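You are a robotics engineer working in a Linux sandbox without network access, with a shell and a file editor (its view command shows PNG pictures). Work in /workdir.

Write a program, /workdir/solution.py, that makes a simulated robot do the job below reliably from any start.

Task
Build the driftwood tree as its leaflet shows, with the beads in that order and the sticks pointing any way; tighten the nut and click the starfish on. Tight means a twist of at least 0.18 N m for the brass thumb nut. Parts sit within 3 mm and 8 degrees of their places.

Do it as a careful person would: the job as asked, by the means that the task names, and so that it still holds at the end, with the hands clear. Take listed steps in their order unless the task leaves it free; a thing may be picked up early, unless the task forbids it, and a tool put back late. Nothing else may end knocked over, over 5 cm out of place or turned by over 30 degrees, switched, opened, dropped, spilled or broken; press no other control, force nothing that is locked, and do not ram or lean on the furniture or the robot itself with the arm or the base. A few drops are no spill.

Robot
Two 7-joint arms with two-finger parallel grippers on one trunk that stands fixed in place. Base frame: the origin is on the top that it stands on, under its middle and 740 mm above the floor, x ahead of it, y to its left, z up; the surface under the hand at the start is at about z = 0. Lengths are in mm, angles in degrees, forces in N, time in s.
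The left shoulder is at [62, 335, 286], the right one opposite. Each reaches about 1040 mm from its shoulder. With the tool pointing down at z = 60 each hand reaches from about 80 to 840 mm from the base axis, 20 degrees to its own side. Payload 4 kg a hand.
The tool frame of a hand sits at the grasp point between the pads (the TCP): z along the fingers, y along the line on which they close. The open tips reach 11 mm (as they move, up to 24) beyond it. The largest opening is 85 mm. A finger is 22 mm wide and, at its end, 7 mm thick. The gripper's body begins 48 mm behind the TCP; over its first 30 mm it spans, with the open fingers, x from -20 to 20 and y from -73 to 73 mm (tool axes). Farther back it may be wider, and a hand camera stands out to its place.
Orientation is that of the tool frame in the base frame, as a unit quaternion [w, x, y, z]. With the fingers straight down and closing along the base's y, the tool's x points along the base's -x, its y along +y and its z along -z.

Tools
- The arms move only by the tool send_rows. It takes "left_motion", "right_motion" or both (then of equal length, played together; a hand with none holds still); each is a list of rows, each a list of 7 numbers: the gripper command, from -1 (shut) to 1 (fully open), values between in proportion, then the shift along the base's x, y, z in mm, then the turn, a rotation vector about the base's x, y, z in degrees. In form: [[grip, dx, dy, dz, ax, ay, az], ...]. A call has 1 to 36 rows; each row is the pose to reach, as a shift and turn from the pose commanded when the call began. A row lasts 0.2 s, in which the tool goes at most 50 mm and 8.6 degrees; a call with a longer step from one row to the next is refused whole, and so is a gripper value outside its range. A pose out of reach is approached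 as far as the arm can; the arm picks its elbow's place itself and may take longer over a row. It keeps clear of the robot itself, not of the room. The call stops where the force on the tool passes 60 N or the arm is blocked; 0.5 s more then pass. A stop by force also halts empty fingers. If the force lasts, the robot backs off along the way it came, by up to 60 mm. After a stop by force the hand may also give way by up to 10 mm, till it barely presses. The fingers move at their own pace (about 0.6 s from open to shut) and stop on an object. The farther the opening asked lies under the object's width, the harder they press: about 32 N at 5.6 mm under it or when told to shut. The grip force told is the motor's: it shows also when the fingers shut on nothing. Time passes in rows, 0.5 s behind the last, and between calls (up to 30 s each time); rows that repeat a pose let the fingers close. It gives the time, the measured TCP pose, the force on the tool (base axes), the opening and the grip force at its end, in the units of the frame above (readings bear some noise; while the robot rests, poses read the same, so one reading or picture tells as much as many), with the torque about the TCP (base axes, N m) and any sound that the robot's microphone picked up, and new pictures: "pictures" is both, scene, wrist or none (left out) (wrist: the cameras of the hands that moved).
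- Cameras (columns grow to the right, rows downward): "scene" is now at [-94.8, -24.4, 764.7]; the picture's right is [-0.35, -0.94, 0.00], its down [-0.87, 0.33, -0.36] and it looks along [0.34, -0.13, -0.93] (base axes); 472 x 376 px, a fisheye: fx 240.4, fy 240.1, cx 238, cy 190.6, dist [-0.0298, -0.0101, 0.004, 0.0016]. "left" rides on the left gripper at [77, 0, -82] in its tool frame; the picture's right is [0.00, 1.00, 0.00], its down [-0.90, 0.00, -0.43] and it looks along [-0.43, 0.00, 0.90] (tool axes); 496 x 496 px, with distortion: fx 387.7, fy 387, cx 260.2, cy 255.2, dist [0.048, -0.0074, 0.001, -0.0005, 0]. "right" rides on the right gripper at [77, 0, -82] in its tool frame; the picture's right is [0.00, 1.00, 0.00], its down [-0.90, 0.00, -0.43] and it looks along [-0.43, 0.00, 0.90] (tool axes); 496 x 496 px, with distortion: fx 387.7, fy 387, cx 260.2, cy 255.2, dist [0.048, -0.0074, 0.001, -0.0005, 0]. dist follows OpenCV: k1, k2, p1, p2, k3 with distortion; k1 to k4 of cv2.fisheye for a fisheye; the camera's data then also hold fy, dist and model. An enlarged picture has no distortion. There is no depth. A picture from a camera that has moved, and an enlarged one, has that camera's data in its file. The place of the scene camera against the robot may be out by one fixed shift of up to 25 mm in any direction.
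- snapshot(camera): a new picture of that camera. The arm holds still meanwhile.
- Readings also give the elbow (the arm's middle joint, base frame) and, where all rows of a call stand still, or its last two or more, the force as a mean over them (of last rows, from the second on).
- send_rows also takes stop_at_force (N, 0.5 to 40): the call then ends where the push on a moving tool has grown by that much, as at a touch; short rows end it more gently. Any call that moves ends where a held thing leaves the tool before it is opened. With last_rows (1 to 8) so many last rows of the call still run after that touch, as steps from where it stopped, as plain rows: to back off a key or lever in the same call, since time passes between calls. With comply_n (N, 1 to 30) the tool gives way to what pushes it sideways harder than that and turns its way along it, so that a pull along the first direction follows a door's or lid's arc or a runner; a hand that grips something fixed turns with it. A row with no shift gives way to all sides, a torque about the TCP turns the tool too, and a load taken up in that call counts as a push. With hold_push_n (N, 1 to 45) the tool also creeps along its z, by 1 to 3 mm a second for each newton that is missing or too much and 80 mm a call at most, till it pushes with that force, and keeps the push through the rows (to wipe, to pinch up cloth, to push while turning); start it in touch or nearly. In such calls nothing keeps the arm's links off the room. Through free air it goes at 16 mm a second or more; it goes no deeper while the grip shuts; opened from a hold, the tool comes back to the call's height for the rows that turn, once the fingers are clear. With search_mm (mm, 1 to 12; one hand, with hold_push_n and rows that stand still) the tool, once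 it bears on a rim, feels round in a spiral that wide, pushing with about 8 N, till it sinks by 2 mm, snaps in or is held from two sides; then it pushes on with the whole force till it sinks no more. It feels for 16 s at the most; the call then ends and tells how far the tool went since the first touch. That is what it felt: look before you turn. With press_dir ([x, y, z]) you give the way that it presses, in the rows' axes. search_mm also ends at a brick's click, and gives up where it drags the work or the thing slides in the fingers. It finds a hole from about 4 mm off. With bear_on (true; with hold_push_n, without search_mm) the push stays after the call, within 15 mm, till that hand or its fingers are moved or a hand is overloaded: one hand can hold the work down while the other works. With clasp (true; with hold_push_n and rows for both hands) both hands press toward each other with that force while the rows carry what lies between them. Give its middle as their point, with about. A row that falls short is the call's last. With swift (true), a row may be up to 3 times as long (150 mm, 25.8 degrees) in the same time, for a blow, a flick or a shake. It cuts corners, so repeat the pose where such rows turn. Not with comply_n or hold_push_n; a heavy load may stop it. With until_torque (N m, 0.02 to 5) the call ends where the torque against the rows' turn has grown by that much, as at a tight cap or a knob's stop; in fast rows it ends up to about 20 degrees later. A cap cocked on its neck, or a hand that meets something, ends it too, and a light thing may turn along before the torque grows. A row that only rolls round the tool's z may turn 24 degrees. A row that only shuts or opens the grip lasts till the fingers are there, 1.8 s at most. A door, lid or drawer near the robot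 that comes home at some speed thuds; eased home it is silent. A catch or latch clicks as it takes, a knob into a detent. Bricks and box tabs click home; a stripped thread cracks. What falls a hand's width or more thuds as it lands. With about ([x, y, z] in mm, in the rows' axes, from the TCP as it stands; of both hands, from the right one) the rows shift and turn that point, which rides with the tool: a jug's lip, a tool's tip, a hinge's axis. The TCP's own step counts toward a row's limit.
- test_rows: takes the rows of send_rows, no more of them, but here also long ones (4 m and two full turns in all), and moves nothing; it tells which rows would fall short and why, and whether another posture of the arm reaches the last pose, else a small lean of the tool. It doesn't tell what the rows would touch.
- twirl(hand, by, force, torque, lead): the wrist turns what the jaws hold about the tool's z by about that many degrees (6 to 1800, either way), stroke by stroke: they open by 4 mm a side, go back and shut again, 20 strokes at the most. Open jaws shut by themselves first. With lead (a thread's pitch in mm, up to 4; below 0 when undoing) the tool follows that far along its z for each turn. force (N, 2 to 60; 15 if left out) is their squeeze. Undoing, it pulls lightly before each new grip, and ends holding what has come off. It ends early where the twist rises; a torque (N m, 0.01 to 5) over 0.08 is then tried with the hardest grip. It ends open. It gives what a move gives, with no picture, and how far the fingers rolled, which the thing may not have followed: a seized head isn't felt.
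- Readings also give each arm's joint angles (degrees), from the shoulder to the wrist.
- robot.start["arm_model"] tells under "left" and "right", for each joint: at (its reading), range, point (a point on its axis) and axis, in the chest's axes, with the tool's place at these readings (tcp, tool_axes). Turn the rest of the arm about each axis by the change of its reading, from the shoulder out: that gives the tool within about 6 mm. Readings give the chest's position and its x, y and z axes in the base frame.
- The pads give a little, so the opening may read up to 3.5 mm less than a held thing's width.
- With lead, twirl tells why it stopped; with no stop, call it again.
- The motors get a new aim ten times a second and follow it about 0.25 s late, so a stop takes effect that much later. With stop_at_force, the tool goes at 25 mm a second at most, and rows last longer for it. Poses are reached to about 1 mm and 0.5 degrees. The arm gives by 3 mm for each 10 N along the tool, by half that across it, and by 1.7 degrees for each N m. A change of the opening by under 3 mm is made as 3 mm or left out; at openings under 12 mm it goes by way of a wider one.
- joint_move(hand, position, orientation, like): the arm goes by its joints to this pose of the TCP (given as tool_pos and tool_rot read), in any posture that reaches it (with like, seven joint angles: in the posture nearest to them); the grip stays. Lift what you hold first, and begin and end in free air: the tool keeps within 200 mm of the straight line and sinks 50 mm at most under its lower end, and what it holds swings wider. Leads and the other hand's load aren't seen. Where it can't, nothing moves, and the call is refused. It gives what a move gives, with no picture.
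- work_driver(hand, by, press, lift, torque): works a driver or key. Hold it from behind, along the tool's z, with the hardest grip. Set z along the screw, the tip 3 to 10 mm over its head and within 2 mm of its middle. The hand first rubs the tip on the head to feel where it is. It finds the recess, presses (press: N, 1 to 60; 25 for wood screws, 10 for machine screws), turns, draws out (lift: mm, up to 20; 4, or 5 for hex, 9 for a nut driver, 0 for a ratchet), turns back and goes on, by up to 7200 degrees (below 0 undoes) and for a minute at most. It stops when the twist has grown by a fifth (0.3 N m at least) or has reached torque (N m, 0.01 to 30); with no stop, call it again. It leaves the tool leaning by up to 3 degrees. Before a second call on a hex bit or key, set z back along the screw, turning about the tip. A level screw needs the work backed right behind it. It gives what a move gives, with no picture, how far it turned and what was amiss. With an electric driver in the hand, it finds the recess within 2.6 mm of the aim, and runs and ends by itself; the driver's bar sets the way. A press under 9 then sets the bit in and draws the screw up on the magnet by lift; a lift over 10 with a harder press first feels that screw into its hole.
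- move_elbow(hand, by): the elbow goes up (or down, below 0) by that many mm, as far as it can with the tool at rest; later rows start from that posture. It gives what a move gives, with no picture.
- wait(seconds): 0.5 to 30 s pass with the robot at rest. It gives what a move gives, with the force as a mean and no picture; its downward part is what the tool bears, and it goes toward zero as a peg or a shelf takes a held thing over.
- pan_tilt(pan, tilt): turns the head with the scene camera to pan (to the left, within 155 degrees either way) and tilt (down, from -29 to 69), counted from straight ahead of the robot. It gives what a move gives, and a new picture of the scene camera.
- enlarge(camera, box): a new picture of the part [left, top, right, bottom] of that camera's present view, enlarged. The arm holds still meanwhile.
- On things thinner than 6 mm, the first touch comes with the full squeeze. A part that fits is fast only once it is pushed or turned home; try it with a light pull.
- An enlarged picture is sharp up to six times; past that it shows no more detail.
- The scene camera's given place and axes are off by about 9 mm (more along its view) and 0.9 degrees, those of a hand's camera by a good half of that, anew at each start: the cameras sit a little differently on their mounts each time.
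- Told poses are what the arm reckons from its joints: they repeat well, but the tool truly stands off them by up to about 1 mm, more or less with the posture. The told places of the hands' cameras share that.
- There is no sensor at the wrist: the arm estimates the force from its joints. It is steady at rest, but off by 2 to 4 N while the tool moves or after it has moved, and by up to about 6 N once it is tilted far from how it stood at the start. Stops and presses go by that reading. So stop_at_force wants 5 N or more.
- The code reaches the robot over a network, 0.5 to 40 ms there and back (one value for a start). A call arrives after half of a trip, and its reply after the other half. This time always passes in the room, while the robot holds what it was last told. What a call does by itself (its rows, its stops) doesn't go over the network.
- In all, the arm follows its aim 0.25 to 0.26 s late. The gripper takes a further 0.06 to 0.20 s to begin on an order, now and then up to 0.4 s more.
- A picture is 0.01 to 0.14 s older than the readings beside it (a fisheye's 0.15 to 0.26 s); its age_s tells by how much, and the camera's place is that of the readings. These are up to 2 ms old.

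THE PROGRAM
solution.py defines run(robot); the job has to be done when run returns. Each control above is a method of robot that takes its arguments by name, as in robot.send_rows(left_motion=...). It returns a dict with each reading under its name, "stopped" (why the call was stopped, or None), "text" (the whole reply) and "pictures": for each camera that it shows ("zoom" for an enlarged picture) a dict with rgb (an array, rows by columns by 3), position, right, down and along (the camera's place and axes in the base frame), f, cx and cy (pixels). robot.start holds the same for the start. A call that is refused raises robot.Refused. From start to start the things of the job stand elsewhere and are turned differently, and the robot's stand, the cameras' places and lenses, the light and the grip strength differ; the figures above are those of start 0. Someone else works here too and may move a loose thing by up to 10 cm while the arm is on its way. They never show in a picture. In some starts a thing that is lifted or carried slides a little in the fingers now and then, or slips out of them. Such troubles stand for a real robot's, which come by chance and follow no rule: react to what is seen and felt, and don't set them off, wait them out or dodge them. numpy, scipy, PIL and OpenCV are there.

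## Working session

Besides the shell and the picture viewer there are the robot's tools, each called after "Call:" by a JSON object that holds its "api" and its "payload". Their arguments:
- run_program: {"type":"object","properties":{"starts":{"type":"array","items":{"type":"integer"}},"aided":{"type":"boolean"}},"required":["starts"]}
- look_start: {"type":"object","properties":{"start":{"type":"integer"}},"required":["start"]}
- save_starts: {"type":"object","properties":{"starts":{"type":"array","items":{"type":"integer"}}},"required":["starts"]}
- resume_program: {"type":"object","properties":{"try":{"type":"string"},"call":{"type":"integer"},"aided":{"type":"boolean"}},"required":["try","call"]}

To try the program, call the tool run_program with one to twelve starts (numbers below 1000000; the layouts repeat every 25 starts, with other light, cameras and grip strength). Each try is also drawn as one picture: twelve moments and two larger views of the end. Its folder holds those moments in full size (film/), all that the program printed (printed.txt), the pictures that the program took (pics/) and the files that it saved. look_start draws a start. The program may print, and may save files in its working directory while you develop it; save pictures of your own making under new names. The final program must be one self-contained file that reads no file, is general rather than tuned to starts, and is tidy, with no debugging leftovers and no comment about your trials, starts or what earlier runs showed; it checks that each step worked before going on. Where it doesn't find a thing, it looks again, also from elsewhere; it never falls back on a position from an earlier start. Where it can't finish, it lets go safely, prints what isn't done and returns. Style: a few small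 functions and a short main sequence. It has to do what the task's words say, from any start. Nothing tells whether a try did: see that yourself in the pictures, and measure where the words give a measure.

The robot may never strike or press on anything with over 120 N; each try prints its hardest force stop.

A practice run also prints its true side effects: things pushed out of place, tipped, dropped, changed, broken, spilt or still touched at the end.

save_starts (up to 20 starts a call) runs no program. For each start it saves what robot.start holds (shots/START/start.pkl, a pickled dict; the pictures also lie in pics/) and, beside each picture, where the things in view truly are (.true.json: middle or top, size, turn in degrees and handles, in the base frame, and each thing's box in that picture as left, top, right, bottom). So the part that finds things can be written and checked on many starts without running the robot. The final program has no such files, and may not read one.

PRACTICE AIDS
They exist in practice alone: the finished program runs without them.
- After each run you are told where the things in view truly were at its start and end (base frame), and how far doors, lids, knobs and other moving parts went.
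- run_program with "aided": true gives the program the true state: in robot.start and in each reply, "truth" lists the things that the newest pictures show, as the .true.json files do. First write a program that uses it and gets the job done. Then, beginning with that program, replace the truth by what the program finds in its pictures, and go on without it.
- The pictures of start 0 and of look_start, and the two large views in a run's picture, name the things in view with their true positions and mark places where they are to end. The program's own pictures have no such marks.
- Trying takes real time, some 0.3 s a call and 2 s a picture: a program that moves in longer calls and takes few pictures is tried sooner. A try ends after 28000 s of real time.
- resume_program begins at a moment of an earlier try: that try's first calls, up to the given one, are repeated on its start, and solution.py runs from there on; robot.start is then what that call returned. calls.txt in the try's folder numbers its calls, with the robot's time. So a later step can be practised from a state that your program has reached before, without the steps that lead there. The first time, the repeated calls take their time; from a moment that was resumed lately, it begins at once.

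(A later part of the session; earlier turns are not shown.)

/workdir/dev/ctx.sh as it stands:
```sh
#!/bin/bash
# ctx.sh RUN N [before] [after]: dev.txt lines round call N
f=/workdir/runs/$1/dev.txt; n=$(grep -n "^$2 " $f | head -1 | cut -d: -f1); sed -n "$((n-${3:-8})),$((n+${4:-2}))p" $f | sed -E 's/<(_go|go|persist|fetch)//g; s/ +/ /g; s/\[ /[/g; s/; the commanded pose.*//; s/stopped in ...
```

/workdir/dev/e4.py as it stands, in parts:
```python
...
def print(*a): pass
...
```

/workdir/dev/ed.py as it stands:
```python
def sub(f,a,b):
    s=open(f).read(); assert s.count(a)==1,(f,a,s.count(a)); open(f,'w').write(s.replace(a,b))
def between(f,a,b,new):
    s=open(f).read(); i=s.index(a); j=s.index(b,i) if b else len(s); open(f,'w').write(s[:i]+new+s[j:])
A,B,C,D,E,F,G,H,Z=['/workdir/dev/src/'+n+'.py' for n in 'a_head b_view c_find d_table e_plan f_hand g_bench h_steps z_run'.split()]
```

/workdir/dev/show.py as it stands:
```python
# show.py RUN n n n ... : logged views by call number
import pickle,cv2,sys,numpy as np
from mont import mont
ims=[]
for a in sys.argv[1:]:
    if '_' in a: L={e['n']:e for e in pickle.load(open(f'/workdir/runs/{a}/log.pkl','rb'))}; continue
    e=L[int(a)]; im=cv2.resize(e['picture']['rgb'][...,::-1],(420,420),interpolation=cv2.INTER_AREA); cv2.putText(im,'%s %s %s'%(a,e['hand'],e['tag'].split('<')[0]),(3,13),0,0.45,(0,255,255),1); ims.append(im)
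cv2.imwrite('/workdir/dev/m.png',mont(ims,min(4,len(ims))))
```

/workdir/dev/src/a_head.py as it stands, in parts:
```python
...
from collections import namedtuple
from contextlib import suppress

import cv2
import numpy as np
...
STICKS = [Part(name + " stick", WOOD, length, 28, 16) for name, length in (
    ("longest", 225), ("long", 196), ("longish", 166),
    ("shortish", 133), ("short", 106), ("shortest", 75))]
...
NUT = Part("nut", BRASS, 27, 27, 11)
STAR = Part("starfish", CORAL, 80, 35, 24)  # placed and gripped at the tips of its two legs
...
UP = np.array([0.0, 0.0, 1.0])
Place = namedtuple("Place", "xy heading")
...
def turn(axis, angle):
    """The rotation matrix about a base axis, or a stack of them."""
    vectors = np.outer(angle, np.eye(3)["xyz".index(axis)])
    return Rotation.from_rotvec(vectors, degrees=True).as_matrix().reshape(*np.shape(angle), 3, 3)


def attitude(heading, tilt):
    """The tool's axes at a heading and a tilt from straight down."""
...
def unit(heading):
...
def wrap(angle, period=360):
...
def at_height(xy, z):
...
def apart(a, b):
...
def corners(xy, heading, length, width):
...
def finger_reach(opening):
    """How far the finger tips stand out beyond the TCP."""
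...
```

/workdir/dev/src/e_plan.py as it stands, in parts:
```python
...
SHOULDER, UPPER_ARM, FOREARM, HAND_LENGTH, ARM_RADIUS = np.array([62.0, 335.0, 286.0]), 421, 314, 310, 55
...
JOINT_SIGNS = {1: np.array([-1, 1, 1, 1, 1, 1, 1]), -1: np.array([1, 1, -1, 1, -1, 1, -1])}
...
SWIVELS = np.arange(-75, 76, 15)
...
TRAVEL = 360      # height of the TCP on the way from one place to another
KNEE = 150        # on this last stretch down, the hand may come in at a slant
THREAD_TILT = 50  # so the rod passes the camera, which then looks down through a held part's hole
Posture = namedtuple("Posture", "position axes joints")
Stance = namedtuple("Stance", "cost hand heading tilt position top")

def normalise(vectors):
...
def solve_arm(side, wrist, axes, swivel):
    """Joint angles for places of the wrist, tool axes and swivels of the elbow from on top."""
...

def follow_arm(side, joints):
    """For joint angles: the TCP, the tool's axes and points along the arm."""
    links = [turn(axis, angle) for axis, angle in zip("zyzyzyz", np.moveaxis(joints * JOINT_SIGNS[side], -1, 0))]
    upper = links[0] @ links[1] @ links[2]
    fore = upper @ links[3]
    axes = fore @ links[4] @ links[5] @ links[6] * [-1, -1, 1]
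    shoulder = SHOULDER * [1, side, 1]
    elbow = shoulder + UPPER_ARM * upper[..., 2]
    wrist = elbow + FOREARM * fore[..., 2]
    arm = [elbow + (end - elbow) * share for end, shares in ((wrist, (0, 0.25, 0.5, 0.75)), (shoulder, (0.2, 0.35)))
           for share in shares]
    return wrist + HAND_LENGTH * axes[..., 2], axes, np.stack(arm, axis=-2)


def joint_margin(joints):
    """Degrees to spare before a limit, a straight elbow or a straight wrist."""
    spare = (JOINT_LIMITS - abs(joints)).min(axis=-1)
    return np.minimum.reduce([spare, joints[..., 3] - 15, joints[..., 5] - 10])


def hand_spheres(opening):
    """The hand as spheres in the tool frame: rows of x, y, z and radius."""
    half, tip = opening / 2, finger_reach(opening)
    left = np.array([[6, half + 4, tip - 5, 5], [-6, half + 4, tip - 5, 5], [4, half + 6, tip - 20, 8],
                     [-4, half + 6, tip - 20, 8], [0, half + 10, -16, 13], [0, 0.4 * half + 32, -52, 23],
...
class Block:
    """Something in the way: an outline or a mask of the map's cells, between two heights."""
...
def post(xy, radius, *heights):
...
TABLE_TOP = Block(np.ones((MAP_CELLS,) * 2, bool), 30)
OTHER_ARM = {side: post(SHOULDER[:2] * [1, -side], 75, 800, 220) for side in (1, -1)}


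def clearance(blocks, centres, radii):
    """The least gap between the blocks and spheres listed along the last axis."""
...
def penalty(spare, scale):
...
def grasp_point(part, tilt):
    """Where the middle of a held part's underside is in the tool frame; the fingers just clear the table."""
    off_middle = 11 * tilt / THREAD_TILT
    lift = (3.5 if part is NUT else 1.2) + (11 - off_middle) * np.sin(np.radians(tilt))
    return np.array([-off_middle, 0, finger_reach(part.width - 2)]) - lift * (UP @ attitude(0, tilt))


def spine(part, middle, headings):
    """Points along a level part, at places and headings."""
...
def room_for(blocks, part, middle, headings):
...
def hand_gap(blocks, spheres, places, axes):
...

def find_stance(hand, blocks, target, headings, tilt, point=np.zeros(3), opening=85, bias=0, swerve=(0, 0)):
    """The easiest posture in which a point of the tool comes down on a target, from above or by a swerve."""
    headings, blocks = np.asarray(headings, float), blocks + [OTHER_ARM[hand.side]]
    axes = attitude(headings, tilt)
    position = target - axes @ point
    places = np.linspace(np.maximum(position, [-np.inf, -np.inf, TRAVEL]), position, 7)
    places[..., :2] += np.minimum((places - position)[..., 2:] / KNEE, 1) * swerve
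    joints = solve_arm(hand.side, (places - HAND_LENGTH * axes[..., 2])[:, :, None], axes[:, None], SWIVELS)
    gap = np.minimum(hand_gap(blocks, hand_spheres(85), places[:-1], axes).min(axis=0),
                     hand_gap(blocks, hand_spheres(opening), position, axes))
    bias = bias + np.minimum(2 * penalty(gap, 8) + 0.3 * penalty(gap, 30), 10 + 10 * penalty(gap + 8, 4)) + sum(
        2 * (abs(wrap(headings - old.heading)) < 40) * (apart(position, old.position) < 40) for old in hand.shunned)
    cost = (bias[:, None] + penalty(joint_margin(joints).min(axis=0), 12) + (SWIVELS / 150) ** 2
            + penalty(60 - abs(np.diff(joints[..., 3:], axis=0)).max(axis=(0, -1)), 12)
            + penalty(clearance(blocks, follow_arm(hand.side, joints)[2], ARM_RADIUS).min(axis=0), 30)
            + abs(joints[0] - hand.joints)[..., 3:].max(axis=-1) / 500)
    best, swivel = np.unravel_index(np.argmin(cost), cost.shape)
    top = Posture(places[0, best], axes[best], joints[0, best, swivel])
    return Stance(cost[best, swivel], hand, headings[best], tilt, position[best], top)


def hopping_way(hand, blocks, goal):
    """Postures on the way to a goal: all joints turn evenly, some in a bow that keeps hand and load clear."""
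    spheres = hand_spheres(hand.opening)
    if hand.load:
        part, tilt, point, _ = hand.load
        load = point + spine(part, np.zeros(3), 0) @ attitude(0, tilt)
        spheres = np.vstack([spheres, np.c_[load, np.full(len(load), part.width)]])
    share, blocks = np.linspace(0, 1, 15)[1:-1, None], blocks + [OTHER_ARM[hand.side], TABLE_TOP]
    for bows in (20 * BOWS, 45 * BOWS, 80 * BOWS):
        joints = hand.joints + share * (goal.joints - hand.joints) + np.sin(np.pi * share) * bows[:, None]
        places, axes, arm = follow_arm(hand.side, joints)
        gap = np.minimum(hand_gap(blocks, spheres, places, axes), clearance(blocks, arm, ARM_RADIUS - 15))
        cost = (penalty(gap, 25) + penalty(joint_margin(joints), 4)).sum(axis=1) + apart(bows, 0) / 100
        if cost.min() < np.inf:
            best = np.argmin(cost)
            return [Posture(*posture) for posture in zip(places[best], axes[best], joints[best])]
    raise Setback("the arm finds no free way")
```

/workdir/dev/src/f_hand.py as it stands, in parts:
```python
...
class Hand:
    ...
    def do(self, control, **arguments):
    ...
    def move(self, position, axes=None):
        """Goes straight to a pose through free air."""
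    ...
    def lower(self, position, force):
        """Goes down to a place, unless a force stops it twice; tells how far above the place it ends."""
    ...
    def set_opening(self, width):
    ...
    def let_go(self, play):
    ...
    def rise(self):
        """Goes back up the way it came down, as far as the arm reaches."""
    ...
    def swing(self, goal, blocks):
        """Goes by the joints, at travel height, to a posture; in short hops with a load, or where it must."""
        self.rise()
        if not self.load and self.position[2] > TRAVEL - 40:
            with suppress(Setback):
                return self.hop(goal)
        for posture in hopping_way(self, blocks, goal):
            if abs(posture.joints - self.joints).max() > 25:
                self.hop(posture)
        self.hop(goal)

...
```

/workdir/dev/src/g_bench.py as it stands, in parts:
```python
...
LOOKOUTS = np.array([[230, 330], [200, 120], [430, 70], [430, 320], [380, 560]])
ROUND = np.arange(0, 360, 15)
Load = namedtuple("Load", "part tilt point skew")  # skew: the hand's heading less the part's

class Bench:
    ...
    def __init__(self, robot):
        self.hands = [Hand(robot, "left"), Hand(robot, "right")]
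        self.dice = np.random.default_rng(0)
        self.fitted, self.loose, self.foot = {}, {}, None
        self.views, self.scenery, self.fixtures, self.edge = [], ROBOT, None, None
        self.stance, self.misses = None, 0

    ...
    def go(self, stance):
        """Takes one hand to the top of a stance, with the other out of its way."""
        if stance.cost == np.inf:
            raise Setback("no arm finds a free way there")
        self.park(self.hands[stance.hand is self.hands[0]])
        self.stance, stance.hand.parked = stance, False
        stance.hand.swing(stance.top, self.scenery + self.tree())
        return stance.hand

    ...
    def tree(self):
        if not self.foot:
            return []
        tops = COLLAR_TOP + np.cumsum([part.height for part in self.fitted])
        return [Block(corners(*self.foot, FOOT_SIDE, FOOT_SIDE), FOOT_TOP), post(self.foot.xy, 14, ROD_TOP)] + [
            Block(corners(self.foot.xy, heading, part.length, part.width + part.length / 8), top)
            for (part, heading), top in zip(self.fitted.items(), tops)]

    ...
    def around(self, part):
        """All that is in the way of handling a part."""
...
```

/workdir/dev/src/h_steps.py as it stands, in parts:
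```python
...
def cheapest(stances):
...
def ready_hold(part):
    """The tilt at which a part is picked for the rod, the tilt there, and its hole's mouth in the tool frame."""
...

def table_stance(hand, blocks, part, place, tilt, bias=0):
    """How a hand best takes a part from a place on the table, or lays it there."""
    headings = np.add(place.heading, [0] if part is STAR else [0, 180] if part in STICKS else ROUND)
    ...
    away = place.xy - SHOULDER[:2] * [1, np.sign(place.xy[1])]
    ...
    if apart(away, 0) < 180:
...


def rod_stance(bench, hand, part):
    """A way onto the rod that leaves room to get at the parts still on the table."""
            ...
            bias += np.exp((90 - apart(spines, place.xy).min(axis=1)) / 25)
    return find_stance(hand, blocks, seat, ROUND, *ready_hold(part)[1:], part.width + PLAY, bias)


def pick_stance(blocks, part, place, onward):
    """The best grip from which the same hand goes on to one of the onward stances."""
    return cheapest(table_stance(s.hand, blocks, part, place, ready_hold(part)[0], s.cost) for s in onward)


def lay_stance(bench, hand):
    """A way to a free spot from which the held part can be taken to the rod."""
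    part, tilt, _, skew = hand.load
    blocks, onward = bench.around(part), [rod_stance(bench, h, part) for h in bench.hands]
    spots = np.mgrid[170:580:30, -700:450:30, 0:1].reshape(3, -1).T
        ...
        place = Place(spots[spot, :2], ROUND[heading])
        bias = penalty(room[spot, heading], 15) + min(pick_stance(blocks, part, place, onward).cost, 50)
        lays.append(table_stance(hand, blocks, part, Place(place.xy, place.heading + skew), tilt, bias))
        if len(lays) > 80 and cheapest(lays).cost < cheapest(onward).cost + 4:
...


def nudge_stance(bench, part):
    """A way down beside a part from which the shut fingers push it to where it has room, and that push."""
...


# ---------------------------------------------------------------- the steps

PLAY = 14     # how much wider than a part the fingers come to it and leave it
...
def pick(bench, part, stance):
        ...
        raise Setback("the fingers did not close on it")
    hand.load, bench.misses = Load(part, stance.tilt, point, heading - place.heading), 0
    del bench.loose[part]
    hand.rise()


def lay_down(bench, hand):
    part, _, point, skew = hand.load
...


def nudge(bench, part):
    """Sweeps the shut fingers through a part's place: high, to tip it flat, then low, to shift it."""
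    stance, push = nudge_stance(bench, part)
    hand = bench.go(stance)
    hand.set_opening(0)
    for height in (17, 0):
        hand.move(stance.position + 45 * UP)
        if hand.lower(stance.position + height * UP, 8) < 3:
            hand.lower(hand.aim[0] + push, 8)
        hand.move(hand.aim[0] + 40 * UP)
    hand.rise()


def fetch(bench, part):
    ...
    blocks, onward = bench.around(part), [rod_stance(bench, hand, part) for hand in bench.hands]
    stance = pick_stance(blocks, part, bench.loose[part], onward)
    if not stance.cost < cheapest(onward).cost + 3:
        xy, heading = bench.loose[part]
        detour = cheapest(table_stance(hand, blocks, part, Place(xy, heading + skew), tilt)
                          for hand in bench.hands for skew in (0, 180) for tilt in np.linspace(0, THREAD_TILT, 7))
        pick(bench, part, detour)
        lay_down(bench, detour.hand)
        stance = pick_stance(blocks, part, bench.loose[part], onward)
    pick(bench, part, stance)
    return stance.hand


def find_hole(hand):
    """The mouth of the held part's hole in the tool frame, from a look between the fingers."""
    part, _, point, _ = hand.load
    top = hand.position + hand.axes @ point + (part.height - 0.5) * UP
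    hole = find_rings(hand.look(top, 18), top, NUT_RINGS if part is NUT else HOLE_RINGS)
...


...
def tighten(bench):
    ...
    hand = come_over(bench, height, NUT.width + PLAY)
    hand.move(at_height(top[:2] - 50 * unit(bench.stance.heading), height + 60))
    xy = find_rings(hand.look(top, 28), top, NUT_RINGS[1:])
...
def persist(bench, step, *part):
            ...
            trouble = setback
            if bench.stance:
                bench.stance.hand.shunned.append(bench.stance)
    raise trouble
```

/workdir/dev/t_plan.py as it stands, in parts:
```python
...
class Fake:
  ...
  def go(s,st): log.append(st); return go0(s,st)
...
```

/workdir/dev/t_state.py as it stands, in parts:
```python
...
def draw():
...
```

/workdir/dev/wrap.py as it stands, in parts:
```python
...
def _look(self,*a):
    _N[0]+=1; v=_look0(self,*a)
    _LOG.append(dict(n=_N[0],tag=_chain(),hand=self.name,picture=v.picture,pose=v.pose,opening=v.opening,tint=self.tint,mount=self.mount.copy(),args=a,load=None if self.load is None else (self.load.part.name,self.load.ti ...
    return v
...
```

```bash
cd /workdir; python3 dev/slips.py 36; echo; W=170 dev/ctx.sh 036_start333 251 6 3; echo; W=170 dev/ctx.sh 036_start334 432 12 2; echo;  W=170 dev/ctx.sh 036_start321 433 6 0; echo;  W=170 dev/ctx.sh 036_start329 448 4 0; echo; grep -B3 -A1 "disagree" runs/036_start329/dev.txt | cut -c1-250; W=170 dev/ctx.sh 036_start319 262 22 8 | cut -c1-150
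```

```text
036_start308 16
036_start311 18 nut#16(w27/27 dt1.3 z138 rise)
036_start319 16 longest#1(w26/26 dt1.2 z122 rise) longish#6(w26/26 dt10.2 z50 move)
036_start321 18 long#4(w26/26 dt1.2 z129 rise) nut#16(w27/27 dt1.2 z146 rise)
036_start322 18
036_start324 16
036_start329 17 shortest#14(w27/27 dt1.2 z130 rise)
036_start333 8
036_start334 15 shortest#12(w26/26 dt12.2 z50 move) nut#15(w27/27 dt6.6 z384 hop)
036_start336 19 star#17(w33/33 dt2.9 z353 rise)
036_start339 15
036_start344 14
Counter({'stick': 102, 'bead': 59, 'star': 15, 'nut': 14}) Counter({'stick': 5, 'nut': 3, 'star': 1})

243 l move<pick<thread<fit [236. -230.6 176.5] w 85.2 F [1.9 0.8 -0.7] q [32 40 -54 105 61 25 -34] 
245 l move<pick<thread<fit [180.1 -261.5 71.7] w 85.2 F [1.5 2.2 -1.3] q [57 45 -27 108 104 11 -85] 
247 l set_opening<pick<thread<fit [180.9 -261.6 71.8] w 41.6 F [-0.6 1.5 -1.1] q [57 45 -27 107 104 10 -84] 
248 l move<pick<thread<fit [155.4 -275.5 49.1] w 41.6 F [0.4 0.6 -0.7] q [58 50 -32 106 110 17 -91] 
249 l lower<pick<thread<fit [155.3 -275.7 26.7] w 41.6 F [1.2 0.1 -0.1] q [56 54 -35 106 117 21 -95] 
250 l set_opening<pick<thread<fit [155.7 -275.4 27.1] w 26.0 F [0.6 0. -0.9] q [56 54 -34 106 117 20 -96] 
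251 l rise<pick<thread<fit [236. -230.2 359.8] w 26.0 F [2.8 0.7 -3.5] q [95 18 39 88 147 -51 -138] 
 stance left cost 1.5 head 450.0 tilt 33.3 [470. 283.2 26.9] [62 30 56 79 9 89 -99]
 SETBACK the arm finds no free way
 stance left cost 1.5 head 435.0 tilt 33.3 [558.2 283.4 26.9] [41 29 27 71 21 85 -94]

420 l hop<swing<pick [560.4 409.8 359.8] w 42.4 F [0.2 1.6 -0.6] q [-10 27 -1 61 0 92 99] 
421 l set_opening<pick<thread<fit [560.5 409.8 359.6] w 85.1 F [0.2 1.7 -0.6] q [-10 27 -1 61 0 92 99] 
422 l move<pick<thread<fit [560.1 410.3 176.5] w 85.1 F [-1.6 1.9 0.2] q [-11 33 -2 86 1 61 98] 
424 l move<pick<thread<fit [560.1 410.9 71.8] w 85.1 F [-1.1 0.5 0.9] q [-10 42 0 92 0 46 99] 
426 l set_opening<pick<thread<fit [560. 410.9 72. ] w 41.3 F [-1. 0.5 0.8] q [-10 42 -1 92 0 46 99] 
427 l move<pick<thread<fit [560.1 411.7 44. ] w 41.3 F [-0.1 -0.1 0.5] q [-10 44 -1 93 1 42 99] 
428 l lower<pick<thread<fit [560.3 411.7 27.2] w 41.3 F [0.4 -0.5 1.4] q [-10 46 -1 94 1 40 99] 
429 l set_opening<pick<thread<fit [560.2 411.7 27.1] w 26.9 F [0.4 -0.5 1.5] q [-10 46 -1 94 1 40 99] 
430 l rise<pick<thread<fit [559.7 409.6 359.8] w 26.9 F [-0.1 1.8 0.8] q [-11 27 -3 61 1 92 98] 
 stance left cost 0.2 head 225.0 tilt 0 [334.8 1.1 227.1] [51 16 0 77 0 86 84]
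431 l hop<swing<locate_rod [534.9 208.8 399.7] w 26.9 F [0.8 0.5 -0.6] q [14 20 -1 65 1 89 93] 
 SETBACK it slipped out of the fingers
432 l hop<swing<locate_rod [433.8 66.6 383.5] w 0.0 F [-0.4 -0.4 1. ] q [36 17 1 72 0 87 89] heard: thud | stopped (left hand): the held thing left the tool
433 l set_opening<let_go<free_hands<recover [436.6 69.5 383. ] w 16.0 F [-0.1 0.4 0.6] q [35 17 1 72 0 87 89] 
434 l set_opening<tour<survey<recover [436.6 69.5 382.9] w 85.1 F [-0.1 0.4 0.6] q [35 17 1 72 0 87 89] 

425 r set_opening<pick<thread<fit [367. 141.5 360.4] w 85.2 F [1.1 2.6 -1. ] q [57 37 0 44 0 99 78] 
426 r move<pick<thread<fit [367. 141.8 176.7] w 85.2 F [-1.4 1.1 -0.4] q [57 40 0 72 0 68 78] 
428 r move<pick<thread<fit [366.3 143.7 71.5] w 85.2 F [-0.5 1.6 0.5] q [57 48 0 78 0 54 78] 
430 r set_opening<pick<thread<fit [366.3 143.3 72.3] w 40.8 F [-1.2 0. -1.3] q [57 48 0 79 0 53 78] 
431 r move<pick<thread<fit [367.3 143. 44. ] w 40.8 F [0. 1.5 -1.9] q [57 50 0 80 0 50 78] 
432 r lower<pick<thread<fit [366.7 142.8 26.9] w 40.8 F [-0.9 -0.5 0. ] q [57 52 0 80 0 48 78] 
433 r set_opening<pick<thread<fit [366.7 142.7 26.9] w 0.0 F [-1. -0.5 0. ] q [57 52 0 80 0 48 78] 

443 l move<pick<thread<fit [308.8 415.9 72.1] w 85.2 F [-0.1 -0.2 2. ] q [-56 46 -58 122 43 58 138] 
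445 l set_opening<pick<thread<fit [309. 415.8 72.5] w 41.6 F [0.2 -0.4 1.3] q [-56 46 -59 122 43 58 138] 
446 l move<pick<thread<fit [308.9 416.1 48.9] w 41.6 F [-0.9 -0.5 1.4] q [-55 49 -56 123 46 55 136] 
447 l lower<pick<thread<fit [308.7 416.5 26.9] w 41.6 F [-0.4 -0.4 1.8] q [-53 52 -53 123 49 53 133] 
448 l set_opening<pick<thread<fit [308.7 416.6 27. ] w 0.0 F [-0.1 -0.6 1.8] q [-53 52 -53 123 49 53 133] 

37 r hop<swing<go<_go<circle_rod t 79.6 [379.9 -66.5 359.9] w 85.2 F [-0.9 -0.7 -0.7] q [  69   15   40   82  -10   86 -149] 
39 r move<circle_rod<calibrate<persist t 80.8 [379.5 -67.1 271.3] w 85.2 F [-0.4  0.1  0.2] q [  68   18   39   95  -12   71 -147] 
   mount [ -0.8   2.   -0.9  -0.1  -0.2   0.5 345.3 -49. ] [-0.1  0.  -0.   0.  -0.1 -0.   0.2  0.1 -0.2 -0.4 -0.4 -0.2  3.4  8.5]
   SETBACK the sights of the rod's tip disagree
41 r set_opening<let_go<free_hands<recover<persist t 81.6 [379.6 -66.9 272.1] w 85.2 F [-0.4  0.   0.1] q [  68   18   39   95  -12   71 -147] 
 stance right cost 0.2 head 20.0 tilt 25 [430. -320. 450.] [42 -12 36 94 1 72 15]
240 r hop<swing<tour [429.8 -320.7 450.1] w 84.8 F [-1.5 -0.5 2.3] q [39 -13 35 94 1 72 17] 
 stance right cost 0.2 head 20.0 tilt 25 [380. -560. 450.] [59 -9 101 83 -13 84 63]
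242 r hop<swing<tour [380.4 -560.6 450.2] w 84.8 F [-1.7 -0.5 1.7] q [53 -11 96 84 -12 84 64] 
 stance right cost 3.0 head 357.7 tilt 50 [190.1 195.3 24.8] [-47 -60 -90 67 -17 79 -65]
 SETBACK joint_move was refused: it found no way there; nothing moved
244 hop<swing<pick REFUSED
245 r hop<swing<pick [567.1 -428.7 653.6] w 84.8 F [-1.9 -0.7 2.8] q [81 -27 80 68 -11 63 46] 
246 r hop<swing<pick [538.2 -374.2 976.5] w 84.8 F [-1.4 -0.3 5.3] q [104 -39 70 50 -37 44 30] 
247 r hop<swing<pick [384.8 -542. 1083.9] w 84.8 F [1.2 -0.8 4. ] q [97 -47 54 44 -51 41 15] 
248 r hop<swing<pick [227.7 -619.5 1106.4] w 84.8 F [0.9 -1.9 2.9] q [96 -55 21 42 -15 36 -10] 
249 r hop<swing<pick [-219.7 -499.7 1054.2] w 84.8 F [0.7 -0.1 3.3] q [62 -58 -12 47 -16 43 -28] 
250 r hop<swing<pick [-291.1 56.7 774.8] w 84.8 F [-1.9 -0.6 2.8] q [13 -57 -53 55 -10 59 -49] 
251 r hop<swing<pick [-58.4 228.1 563.4] w 84.8 F [-0.1 -1.4 4.1] q [-16 -52 -83 62 1 67 -65] 
252 r hop<swing<pick [189.7 194.8 360.3] w 84.8 F [0. -2.1 3.6] q [-48 -59 -88 67 -18 79 -63] 
253 r set_opening<pick<thread<fit [189.8 194.8 360.2] w 84.8 F [0. -2.1 3.6] q [-48 -59 -88 67 -18 79 -63] 
254 r move<pick<thread<fit [190.4 195. 175.2] w 84.8 F [-1.1 -2.1 3.3] q [-46 -74 -95 82 -28 63 -69] 
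256 r move<pick<thread<fit [188.6 195.3 69.7] w 84.8 F [-0.1 -1.9 3. ] q [-46 -83 -102 84 -33 55 -73] 
258 r set_opening<pick<thread<fit [189.1 195.1 70.3] w 42.2 F [-0.5 -1.8 2.6] q [-46 -83 -102 84 -33 55 -73] 
259 r move<pick<thread<fit [189.8 194.9 47.2] w 42.2 F [-1.2 -1.6 3.5] q [-46 -85 -103 84 -34 54 -74] 
260 r lower<pick<thread<fit [189.6 194.7 25.1] w 42.2 F [-1.1 -2. 3.8] q [-46 -87 -104 84 -36 53 -75] 
261 r set_opening<pick<thread<fit [189.3 194.7 25.2] w 25.9 F [-0.9 -1.9 3.7] q [-46 -87 -104 84 -36 52 -74] 
262 r rise<pick<thread<fit [190.3 195. 360.1] w 25.9 F [-0.8 -1.1 3.4] q [-47 -59 -88 68 -18 78 -62] 
 stance right cost 1.4 head 135.0 tilt 50 [307. -68.9 124.8] [-27 29 -61 95 -24 83 107]
 SETBACK the arm finds no free way
 stance right cost 2.6 head 375.0 tilt 50 [519.4 227.2 24.8] [66 35 0 67 49 52 -73]
263 r hop<swing<lay_down [-33.5 182.8 543.9] w 25.9 F [-0.4 -1.9 2.9] q [-17 -51 -86 60 6 78 -71] 
 SETBACK joint_move was refused: it found no way there; nothing moved
264 hop<swing<lay_down REFUSED
 stance right cost 2.5 head 345.0 tilt 50 [549.4 172.8 24.8] [66 48 0 44 50 82 -85]
 SETBACK joint_move was refused: it found no way there; nothing moved
```

```bash
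cd /workdir/dev; python3 - <<'E'
import pickle
for r in ('036_start334','036_start321','036_start329'):
    L=pickle.load(open(f'/workdir/runs/{r}/log.pkl','rb')); print(r,[(e['n'],e['tag'][:4]) for e in L if 425<e['n']<460])
E
python3 - <<'E'
import sys; sys.argv=['x','036_start334']
exec(open('/workdir/dev/t_state.py').read()); print(b.loose,b.fitted.values(),b.foot); draw()
E
```

```text
036_start334 [(436, 'tour'), (438, 'tour'), (440, 'tour'), (442, 'tour'), (444, 'tour'), (448, 'tour'), (450, 'tour'), (452, 'tour'), (454, 'tour'), (456, 'tour')]
036_start321 [(427, 'sigh'), (429, 'sigh'), (439, 'tour'), (441, 'tour'), (443, 'tour'), (445, 'tour'), (447, 'tour'), (451, 'tour'), (453, 'tour'), (455, 'tour'), (457, 'tour'), (459, 'tour')]
036_start329 [(429, 'tour'), (431, 'tour'), (433, 'tour'), (435, 'tour'), (437, 'tour'), (442, 'sigh'), (444, 'sigh'), (453, 'tour'), (455, 'tour'), (457, 'tour'), (459, 'tour')]
{Part(name='starfish', tint=(0.7, -0.59), length=80, width=35, height=24): Place(xy=array([ 327., -214.]), heading=np.float64(50.568765912217074)), Part(name='nut', tint=(0.43, -1.14), length=27, width=27, height=11): Place(xy=array([414.,  26.]), heading=0)} dict_values([np.float64(225.0), np.float64(120.0), np.float64(330.0), np.float64(240.0), np.float64(225.0), np.float64(240.0), np.float64(150.0), np.float64(120.0), np.float64(135.0), np.float64(120.0), np.float64(120.0)]) Place(xy=array([335.,   1.]), heading=0)
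```

```bash
cd /workdir/dev; python3 show.py 036_start334 440 452 036_start329 39 036_start321 429; cat ../runs/03[1-6]*/dev.txt | python3 -c "
import sys,re,collections
c=collections.Counter()
for l in sys.stdin:
    m=re.match(r'(\d+) ([lr]) (\S+) .* q \[(.*?)\]',l)
    if m and 'tour' not in m[3]:
        q=list(map(int,m[4].split()))
        if q[5]<30: c[(q[5]//10*10,'pick' if 'pick' in m[3] else 'lay' if 'lay' in m[3] else 'other')]+=1
print(sorted(c.items()))"
```

```text
[((-110, 'pick'), 1), ((-60, 'pick'), 1), ((-20, 'pick'), 4), ((-10, 'pick'), 12), ((0, 'pick'), 44), ((10, 'lay'), 2), ((10, 'other'), 6), ((10, 'pick'), 79), ((20, 'lay'), 19), ((20, 'other'), 37), ((20, 'pick'), 269)]Traceback (most recent call last):
  File "/workdir/dev/show.py", line 7, in <module>
    e=L[int(a)]; im=cv2.resize(e['picture']['rgb'][...,::-1],(420,420),interpolation=cv2.INTER_AREA); cv2.putText(im,'%s %s %s'%(a,e['hand'],e['tag'].split('<')[0]),(3,13),0,0.45,(0,255,255),1); ims.append(im)
      ~^^^^^^^^
KeyError: 39
```

View /workdir/dev/m.png

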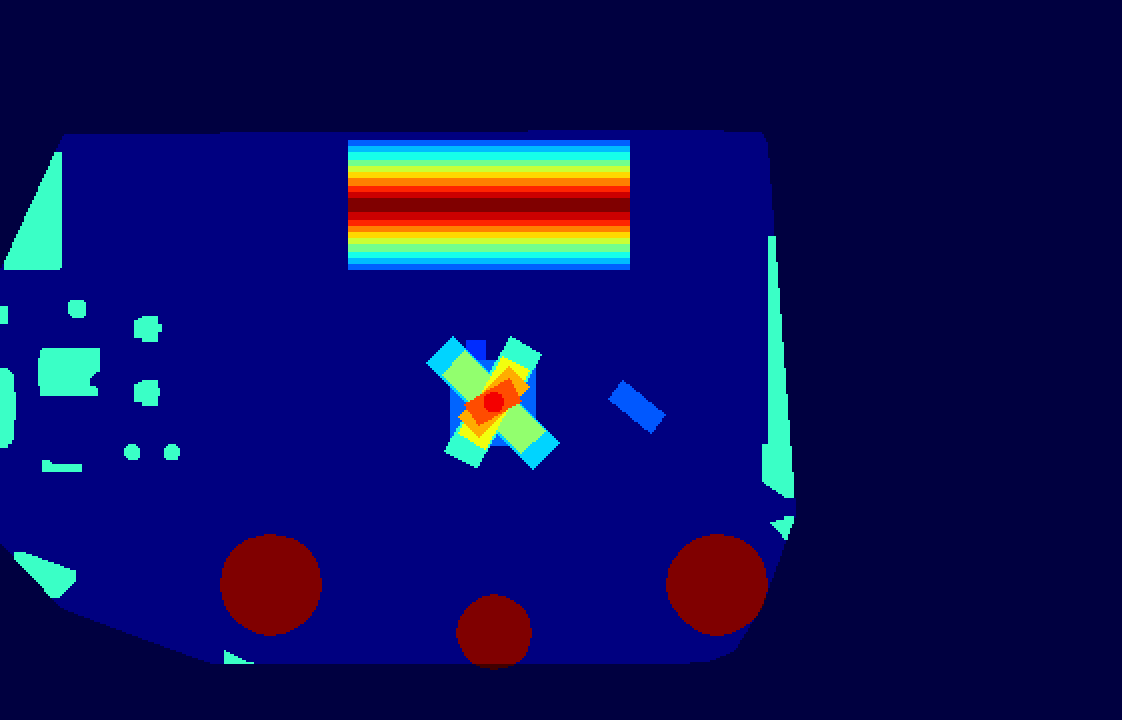

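```bash
cd /workdir/dev; cat > t_swivel.py <<'E'
import sys; RUNS=sys.argv[1]; sys.argv=['x']
exec(open('/workdir/dev/t_plan.py').read().split("if __name__")[0])
import re
np.set_printoptions(precision=0,suppress=True,linewidth=200)
def swivel(side,q):
    p,a,arm=follow_arm(side,q); sh=SHOULDER*[1,side,1]; w=p-310*a[:,2]; way=normalise(w-sh); hi=normalise(UP-way[2]*way); e=arm[0]-sh
    return np.degrees(np.arctan2(e@np.cross(way,hi),e@hi))
def pinv_follow(side,q,dp,n=12,W=np.ones(7)):
    p0,a0,_=follow_arm(side,q)
    for k in range(1,n+1):
        for it in range(2):
            p,a,_=follow_arm(side,q+np.vstack([np.zeros(7),0.01*np.eye(7)]))
            J=np.c_[p[1:]-p[0],Rotation.from_matrix(a[1:]@a[0].T).as_rotvec()*1000].T/0.01
            e=np.r_[p0+dp*k/n-p[0],Rotation.from_matrix(a0@a[0].T).as_rotvec()*1000]
            q=q+W*(np.linalg.pinv(J*W)@e)
    return q
D=[]
for f in sorted(glob.glob(f'/workdir/runs/{RUNS}/dev.txt')):
    seq=[]
    for l in open(f):
        m=re.match(r'(\d+) ([lr]) (\S+) t \S+ \[(.*?)\].* q \[(.*?)\]',l)
        if not m: continue
        rec=(1 if m[2]=='l' else -1,np.array(m[4].split(),float),np.array(m[5].split(),float))
        if m[3].startswith('hop'): seq=[rec]
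        elif m[3].startswith(('move<pick','lower<pick')): seq.append(rec)
        elif 'rise<pick' in m[3] and len(seq)>=5: D.append((seq,rec))
errs=[]
for seq,up in D:
    side=seq[0][0]; q0,q1=seq[0][2],seq[-1][2]; dp=seq[-1][1]-seq[0][1]
    if np.hypot(*dp[:2])>20: continue
    qp=pinv_follow(side,q0,dp); s0,s1,sp,su=(swivel(side,q) for q in (q0,q1,qp,up[2]))
    errs.append((s1-s0,s1-sp,su-s0))
    m6=min(s[2][5] for s in seq)
    if m6<12: print(side,'swivel top %.0f bottom %.0f pinv %.0f back %.0f'%(s0,s1,sp,su),'min q6',m6,q0,q1,qp)
errs=np.array(errs); print(len(errs),np.percentile(abs(errs),[50,75,90,99],axis=0))
E
python3 t_swivel.py '036*' | tail -22
```

```text
1 swivel top 14 bottom 43 pinv 43 back 13 min q6 10.0 [ 59.  18.  39.  99.  44.  58. -94.] [  62.   65.   48.  116.   50.   10. -137.] [  61.   66.   48.  116.   55.   10. -142.]
-1 swivel top 76 bottom 46 pinv 46 back 75 min q6 -6.0 [109. -54.  69. 111.  28.  47.  29.] [128. -69. 131. 130.  60.  -6.  37.] [130. -69. 131. 128.  62.  -6.  33.]
-1 swivel top 74 bottom 52 pinv 54 back 74 min q6 1.0 [ -59.   54. -106.  106.   28.   48.   31.] [-44.  72. -54. 123.  58.   1.  36.] [-44.  74. -56. 121.  60.   4.  35.]
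1 swivel top -62 bottom -47 pinv -48 back -62 min q6 3.0 [ 91. -43.  65. 122.  -8.  55.  69.] [124. -72. 132. 141.  29.   3.  88.] [125. -72. 132. 141.  25.   3.  89.]
185 [[ 6.  1.  1.]
 [ 9.  1.  1.]
 [15.  2.  1.]
 [28.  4.  5.]]
```

```bash
cd /workdir
PYTHONPATH=dev python3 - <<'E'
from ed import *
sub(A,"from contextlib import suppress\n","from contextlib import suppress\nfrom itertools import accumulate, product\n")
sub(A,'''    vectors = np.outer(angle, np.eye(3)["xyz".index(axis)])
    return Rotation.from_rotvec(vectors, degrees=True).as_matrix().reshape(*np.shape(angle), 3, 3)
''','''    skew, angle = np.cross(np.eye(3), np.eye(3)["xyz".index(axis)]), np.radians(angle)[..., None, None]
    return np.eye(3) + np.sin(angle) * skew + (1 - np.cos(angle)) * (skew @ skew)
''')
between(E,'def follow_arm(','def joint_margin(','''def follow_arm(side, joints):
    """For joint angles: the tool's pose, points along the arm, and the tool's motion by each joint."""
    angles = np.moveaxis(joints * JOINT_SIGNS[side], -1, 0)
    links = list(accumulate(map(turn, "zyzyzyz", angles), np.matmul))
    shoulder, axes = SHOULDER * [1, side, 1], links[6] * [-1, -1, 1]
    elbow = shoulder + UPPER_ARM * links[2][..., 2]
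    wrist = elbow + FOREARM * links[3][..., 2]
    position = wrist + HAND_LENGTH * axes[..., 2]
    points = [elbow + (end - elbow) * share for end, shares in ((wrist, (0, 0.25, 0.5, 0.75)), (shoulder, (0.2, 0.35)))
              for share in shares]
    hinges = np.stack([link[..., 2 - k % 2] for k, link in enumerate(links)], axis=-2) * JOINT_SIGNS[side][:, None]
    levers = np.stack([position - centre for centre in [shoulder] * 3 + [elbow] + [wrist] * 3], axis=-2)
    motion = np.concatenate([np.cross(hinges, levers), hinges], axis=-1)
    return Arm(position, axes, joints, np.stack(points, axis=-2), motion)


def steer(side, arm, position, axes):
    """The arm after the least turn of its joints that takes the tool to a pose near by, as rows do."""
    error = np.concatenate([position - arm.position, np.cross(arm.axes, axes, axis=-2).sum(axis=-1) / 2], axis=-1)
    square = np.swapaxes(arm.motion, -1, -2) @ arm.motion + 1e-6 * np.eye(6)
    return follow_arm(side, arm.joints + np.degrees(arm.motion @ np.linalg.solve(square, error[..., None]))[..., 0])


''')
sub(E,'''Stance = namedtuple(''','''Arm = namedtuple("Arm", "position axes joints points motion")
Stance = namedtuple(''')
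sub(E,'''OTHER_ARM = {side: post(SHOULDER[:2] * [1, -side], 75, 800, 220) for side in (1, -1)}
''','''BEHIND = Block(corners(np.array([-300, 0]), 0, 300, 2000), np.inf)
OTHER_ARM = {side: [post(SHOULDER[:2] * [1, -side], 75, 800, 220),
                    Block(corners(np.array([-230, -400 * side]), 0, 400, 800), np.inf, 400)] for side in (1, -1)}
''')
sub(E,'''    lift = (3.5 if part is NUT else 1.2) + (11 - off_middle) * np.sin(np.radians(tilt))
''','''    lift = (3.5 if part is NUT else 1.2) + (11 - abs(off_middle)) * np.sin(np.radians(abs(tilt)))
''')
between(E,'def find_stance(','def hopping_way(','''def find_stance(hand, blocks, target, headings, tilt, point=np.zeros(3), openings=(85, 85), bias=0, swerve=(0, 0)):
    """The easiest posture in which a point of the tool comes down on a target, from above or by a swerve."""
    headings, blocks = np.asarray(headings, float), blocks + OTHER_ARM[hand.side]
    axes = attitude(headings, tilt)
    position = target - axes @ point
    places = np.linspace(np.maximum(position, [-np.inf, -np.inf, TRAVEL]), position, 8)
    places[..., :2] += np.minimum((places - position)[..., 2:] / KNEE, 1) * swerve
    gap = np.minimum(hand_gap(blocks, hand_spheres(openings[0]), places[:-1], axes).min(axis=0),
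                     hand_gap(blocks, hand_spheres(openings[1]), position, axes))
    failures = sum((abs(wrap(headings - old.heading)) < 40) & (apart(position, old.position) < 40) for old in hand.shunned)
    bias = bias + np.minimum(2 * penalty(gap, 8) + 0.3 * penalty(gap, 30), 10 + 10 * penalty(gap + 8, 4)) + 0.6 * failures ** 2
    top = solve_arm(hand.side, (places[0] - HAND_LENGTH * axes[..., 2])[:, None], axes[:, None], SWIVELS)
    arms = list(accumulate(places[1:], lambda arm, place: steer(hand.side, arm, place[:, None], axes[:, None]),
                           initial=follow_arm(hand.side, top)))
    joints, points = np.array([arm.joints for arm in arms]), np.array([arm.points for arm in arms])
    cost = (bias[:, None] + penalty(joint_margin(joints).min(axis=0), 12) + (SWIVELS / 150) ** 2
            + penalty(45 - abs(np.diff(joints, axis=0)).max(axis=(0, -1)), 10)
            + penalty(clearance(blocks, points, ARM_RADIUS).min(axis=0), 30)
            + abs(top - hand.joints)[..., 3:].max(axis=-1) / 500)
    best, swivel = np.unravel_index(np.argmin(cost), cost.shape)
    return Stance(cost[best, swivel], hand, headings[best], tilt, position[best],
                  Posture(places[0, best], axes[best], top[best, swivel]))


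''')
sub(E,'''    share, blocks = np.linspace(0, 1, 15)[1:-1, None], blocks + [OTHER_ARM[hand.side], TABLE_TOP]
''','''    share, blocks = np.linspace(0, 1, 15)[1:-1, None], blocks + OTHER_ARM[hand.side] + [TABLE_TOP]
''')
sub(E,'''        places, axes, arm = follow_arm(hand.side, joints)
        gap = np.minimum(hand_gap(blocks, spheres, places, axes), clearance(blocks, arm, ARM_RADIUS - 15))
''','''        places, axes, _, points, _ = follow_arm(hand.side, joints)
        gap = np.minimum(hand_gap(blocks + [BEHIND], spheres, places, axes), clearance(blocks, points, ARM_RADIUS - 15))
''')
sub(G,'''            Block(corners(self.foot.xy, heading, part.length, part.width + part.length / 8), top)
''','''            Block(corners(self.foot.xy, heading, part.length, part.width + part.length / 12), top, top - part.height)
''')
between(H,'def table_stance(','def rod_stance(','''def swerves(bench, xy):
    """Where a hand may come down on its way to a place: above it, or farther from a shoulder or the tree."""
    aways = xy - np.array([bench.foot.xy, SHOULDER[:2] * [1, np.sign(xy[1])]])
    return [np.zeros(2)] + [200 * normalise(away) - away for away, near in zip(aways, (130, 180)) if apart(away, 0) < near]


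def table_stance(bench, hand, blocks, part, place, tilt, bias=0):
    """How a hand best takes a part from a place on the table, or lays it there."""
    headings = np.add(place.heading, [0] if part is STAR else [0, 180] if part in STICKS else ROUND)
    return cheapest(find_stance(hand, blocks, at_height(place.xy, 0), headings, tilt, grasp_point(part, tilt),
                                (85, part.width + PLAY), bias + swerve.any() / 2, swerve) for swerve in swerves(bench, place.xy))


''')
sub(H,"*ready_hold(part)[1:], part.width + PLAY, bias)","*ready_hold(part)[1:], [part.width + PLAY] * 2, bias)")
sub(H,'''def pick_stance(blocks, part, place, onward):''','''def pick_stance(bench, blocks, part, place, onward):''')
sub(H,'''table_stance(s.hand, blocks''','''table_stance(bench, s.hand, blocks''')
sub(H,'''min(pick_stance(blocks, part''','''min(pick_stance(bench, blocks, part''')
sub(H,'''lays.append(table_stance(hand''','''lays.append(table_stance(bench, hand''')
between(H,'def nudge_stance(','# ---------------------------------------------------------------- the steps','''def detour_stance(bench, blocks, part):
    """The best grip of all, whatever may follow."""
    xy, heading = bench.loose[part]
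    return cheapest(table_stance(bench, hand, blocks, part, Place(xy, heading + skew), tilt, tilt < 0)
                    for hand, skew, tilt in product(bench.hands, (0, 180), TILTS))


def nudge_stance(bench, part):
    """A way down beside a part from which the shut fingers push it to where it has room, and that push."""
    (xy, heading), blocks, tip = bench.loose[part], bench.around(part), finger_reach(0) * UP
    options = []
    for slant, hand, tilt, swerve in product(ROUND[::2], bench.hands, TILTS[::2], swerves(bench, xy)):
        way, (along, across) = unit(heading + slant), abs(unit(slant)) + 1e-6
        edge = min(part.length / 2 / along, part.width / 2 / across)
        start, push = at_height(xy - (edge + 18) * way, 3 + abs(tilt) / 6), at_height(65 * way, 0)
        bias = along + min(penalty(room_for(blocks + [bench.edge], part, at_height(xy + 55 * way, 0), heading), 15), 8)
        stance = find_stance(hand, blocks, start, ROUND[::2], tilt, tip, (0, 0), bias, swerve)
        gap = hand_gap(blocks, hand_spheres(0), stance.position + np.outer([0.5, 1], push), stance.top.axes).min()
        options.append((stance._replace(cost=stance.cost + penalty(gap + 8, 8)), push))
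    return min(options, key=lambda option: option[0].cost)


''')
sub(G,"ROUND = np.arange(0, 360, 15)\n","ROUND, TILTS = np.arange(0, 360, 15), np.arange(-22, THREAD_TILT + 1, 9)\n")
sub(H,'''    stance = pick_stance(blocks, part, bench.loose[part], onward)
    if not stance.cost < cheapest(onward).cost + 3:
        xy, heading = bench.loose[part]
        detour = cheapest(table_stance(hand, blocks, part, Place(xy, heading + skew), tilt)
                          for hand in bench.hands for skew in (0, 180) for tilt in np.linspace(0, THREAD_TILT, 7))
        pick(bench, part, detour)
        lay_down(bench, detour.hand)
        stance = pick_stance(blocks, part, bench.loose[part], onward)
''','''    stance = pick_stance(bench, blocks, part, bench.loose[part], onward)
    if not stance.cost < cheapest(onward).cost + 3:
        detour = detour_stance(bench, blocks, part)
        pick(bench, part, detour)
        lay_down(bench, lay_stance(bench, detour.hand))
        stance = pick_stance(bench, blocks, part, bench.loose[part], onward)
''')
between(H,'def lay_down(','def nudge(','''def come_down(bench, stance, height):
    """Takes a hand to a height above a stance on the table, round its swerve if it has one."""
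    hand = bench.go(stance)
    if apart(hand.shaft, stance.position[:2]) > 8:
        hand.move(at_height(hand.shaft, stance.position[2] + KNEE))
    hand.move(stance.position + height * UP)
    return hand


def lay_down(bench, stance):
    hand = come_down(bench, stance, 22)
    part, point, skew, _ = hand.load
    hand.lower(stance.position, 7)
    hand.let_go(PLAY)
    bench.loose[part] = Place((hand.position + hand.axes @ point)[:2], stance.heading - skew)
    hand.rise()


''')
sub(G,'''Load = namedtuple("Load", "part tilt point skew")  # skew: the hand's heading less the part's''','''Load = namedtuple("Load", "part point skew origin")  # skew: the hand's heading less the part's''')
sub(H,'''    hand.load, bench.misses = Load(part, stance.tilt, point, heading - place.heading), 0
''','''    hand.load, bench.misses = Load(part, point, heading - place.heading, stance._replace(position=hand.aim[0])), 0
''')
sub(H,'''    part, tilt, _, skew = hand.load
    blocks, onward''','''    part, _, skew, origin = hand.load
    blocks, onward''')
sub(H,"Place(place.xy, place.heading + skew), tilt, bias))","Place(place.xy, place.heading + skew), origin.tilt, bias))")
sub(H,"    part, _, point, _ = hand.load\n    top =","    part, point, _, _ = hand.load\n    top =")
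sub(E,'''        part, tilt, point, _ = hand.load
        load = point + spine(part, np.zeros(3), 0) @ attitude(0, tilt)
''','''        part, point, _, origin = hand.load
        load = point + spine(part, np.zeros(3), 0) @ attitude(0, origin.tilt)
''')
sub(H,'''    hand = bench.go(stance)
    hand.set_opening(0)
    for height in (17, 0):
        hand.move(stance.position + 45 * UP)
        if hand.lower(stance.position + height * UP, 8) < 3:
            hand.lower(hand.aim[0] + push, 8)
        hand.move(hand.aim[0] + 40 * UP)
    hand.rise()
''','''    stance.hand.set_opening(0)
    hand = come_down(bench, stance, 30)
    for start in (stance.position + 17 * UP, stance.position):
        if hand.lower(start, 8) < 3:
            hand.lower(start + push, 8)
            hand.move(start)
    hand.rise()
''')
sub(H,'''        if hand.load:
            lay_down(bench, hand)
        elif''','''        if hand.load:
            stuck = apart(hand.shaft, hand.load.origin.top.position[:2]) < 1
            lay_down(bench, hand.load.origin if stuck else lay_stance(bench, hand))
        elif''')
sub(F,'''        self.rise()
        if not self.load and''','''        self.rise()
        if self.load and goal is self.load.origin.top:
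            return None
        if not self.load and''')
sub(G,'''        self.stance, stance.hand.parked = stance, False
''','''        self.tried.append(stance)
        stance.hand.parked = False
''')
sub(G,"self.stance, self.misses = None, 0","self.tried, self.misses = [], 0")
s=open(H).read(); s=s.replace('bench.stance.heading','bench.tried[-1].heading'); open(H,'w').write(s)
sub(H,'''            if bench.stance:
                bench.stance.hand.shunned.append(bench.stance)
''','''            for stance in bench.tried[-2:]:
                stance.hand.shunned.append(stance)
''')
E
sed -i 's/(self.load.part.name,self.load.tilt,self.load.point)/(self.load.part.name,self.load.origin.tilt,self.load.point)/' dev/wrap.py
cd dev; python3 - <<'E'
import sys; sys.argv=['x','036_start334']
exec(open('/workdir/dev/t_state.py').read())
a=np.array([10,20.]); print(abs(turn('y',a)-Rotation.from_euler('y',a[:,None],degrees=True).as_matrix()).max(), turn('z',30.).shape)
t=time.time(); s=detour_stance(b,b.around(NUT),NUT); print(s.cost,s.tilt,s.heading,time.time()-t)
t=time.time(); s,p=nudge_stance(b,NUT); print(s.cost,s.hand.name,s.tilt,s.heading,s.position,s.top.position,p,time.time()-t)
E
(python3 t_plan.py 0 1 2 3 4 5 6 7 8 9 10 11 12 & python3 t_plan.py 13 14 15 16 17 18 19 20 21 22 23 24; wait) | sort -n | sed -E 's/ [lr]( [lr])* / . /g; s/:[01]\b//g' | cut -c1-150
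```

```text
1.1102230246251565e-16 (3, 3)
inf -22 0.0 1.6339545249938965
15.809415136783311 left 32 210.0 [425.   1.  28.] [425.   1. 360.] [ 0. 65.  0.] 3.6229827404022217
0 . l32/l32/l50/l50 . r5/r5/l50/l50 . r5/r5/r50/r-47 11s 225
1 . r23/r23/l50/l50 ? . l5/l5/l50/l-47 8s 190
2 l5/l5:3/l50:3/l50:2 . l23/l23:2/l50/l50 . l5/l5/r50/r50 . r5/r5/r50/r50 . 13s 231
3 . r5/r5/r50/r50 . r5/r5/r50/r50 . r-22:2/r-22/r50/r50 . r5/r5/r50/r-47 13s 231
4 . l5/l5:5/l50:4/l50:4 . r5/r5:3/r50:3/r50:3 l14/l14/r50/r50 . l14/l14/l50/l50 . 21s 223
5 . r5/r5:3/l50:3/l50:2 . r32/r32:2/l50/l50 . l14/l14/r50/r-47 11s 212
6 . r5/r5:2/r50:2/r50 . r5/r5/r50/r50 . l5/l5/l50/l-47 10s 207
7 . l5/l5:2/r50:2/r50 . r14/r14/r50/r50 . l23/l23:2/r50/r50 . r5/r5/r50/r-47 13s 238
8 . r5/r5/r50/r50 . l32:2/l32/l50/l50 . r5/r5/r50/r-47 11s 232
9 . l23/l23:6/r50:5/r50:5 . r14/r14:3/r50:2/r50:2 . r41:13/r41/r50/r50 . l23/l23/r50/r-47 14s 236
10 . ? . r14/r14/l50/l-47 5s 161
11 . r32/r32/r50/r50 . r5/r5/r50/r50 . r5/r5/l50/l50 . 10s 214
12 . r14/r14:4/r50:4/r50:4 . r32:3/r32/r50/r50 . r5/r5/r50/r-47 11s 227
13 r5/r5:3/r50:2/r50:2 . l14:13/l14/l50/l50 . 9s 196
14 . r14/r14:2/r50/r50 . r5/r5/r50/r50 . r5/r5/r50/r50 . r23:2/r23/r50/r-47 13s 237
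15 . r5/r5:2/r50/r50 . r5/r5/r50/r50 . r32:2/r32/r50/r50 . r23/r23/r50/r-47 13s 232
16 . r14/r14:2/r50:2/r50:2 . l14/l14:2/r50/r50 . r5/r5:2/r50/r50 . 11s 225
17 . l5/l5/r50/r50 ? . ? . r41/r41/r50/r50 . r5/r5:2/r50/r-47 10s 180
18 . l5/l5:2/l50/l-47 6s 182
19 . r5/r5:2/r50/r50 . 6s 192
20 . r5/r5/r50/r50 . r5/r5/r50/r-47 8s 202
21 . r50/r50:3/l50:2/l50 . r23/r23:2/l50:2/l50 . l5/l5/l50/l50 . 11s 214
22 . l14/l14:5/l50:4/l50:4 . r14/r14:3/l50:2/l50:2 . r23:13/r23:2/r50/r50 . l32/l32/l50/l50 . l5/l5/l50/l-47 16s 258
23 . r14/r14/r50/r50 . l14/l14/l50/l50 . l32/l32/l50/l-47 11s 221
24 . r5/r5:2/r50:2/r50 . r14/r14:2/r50/r50 . l5/l5:2/r50/r50 . r23/r23/r50/r50 . 13s 245
```

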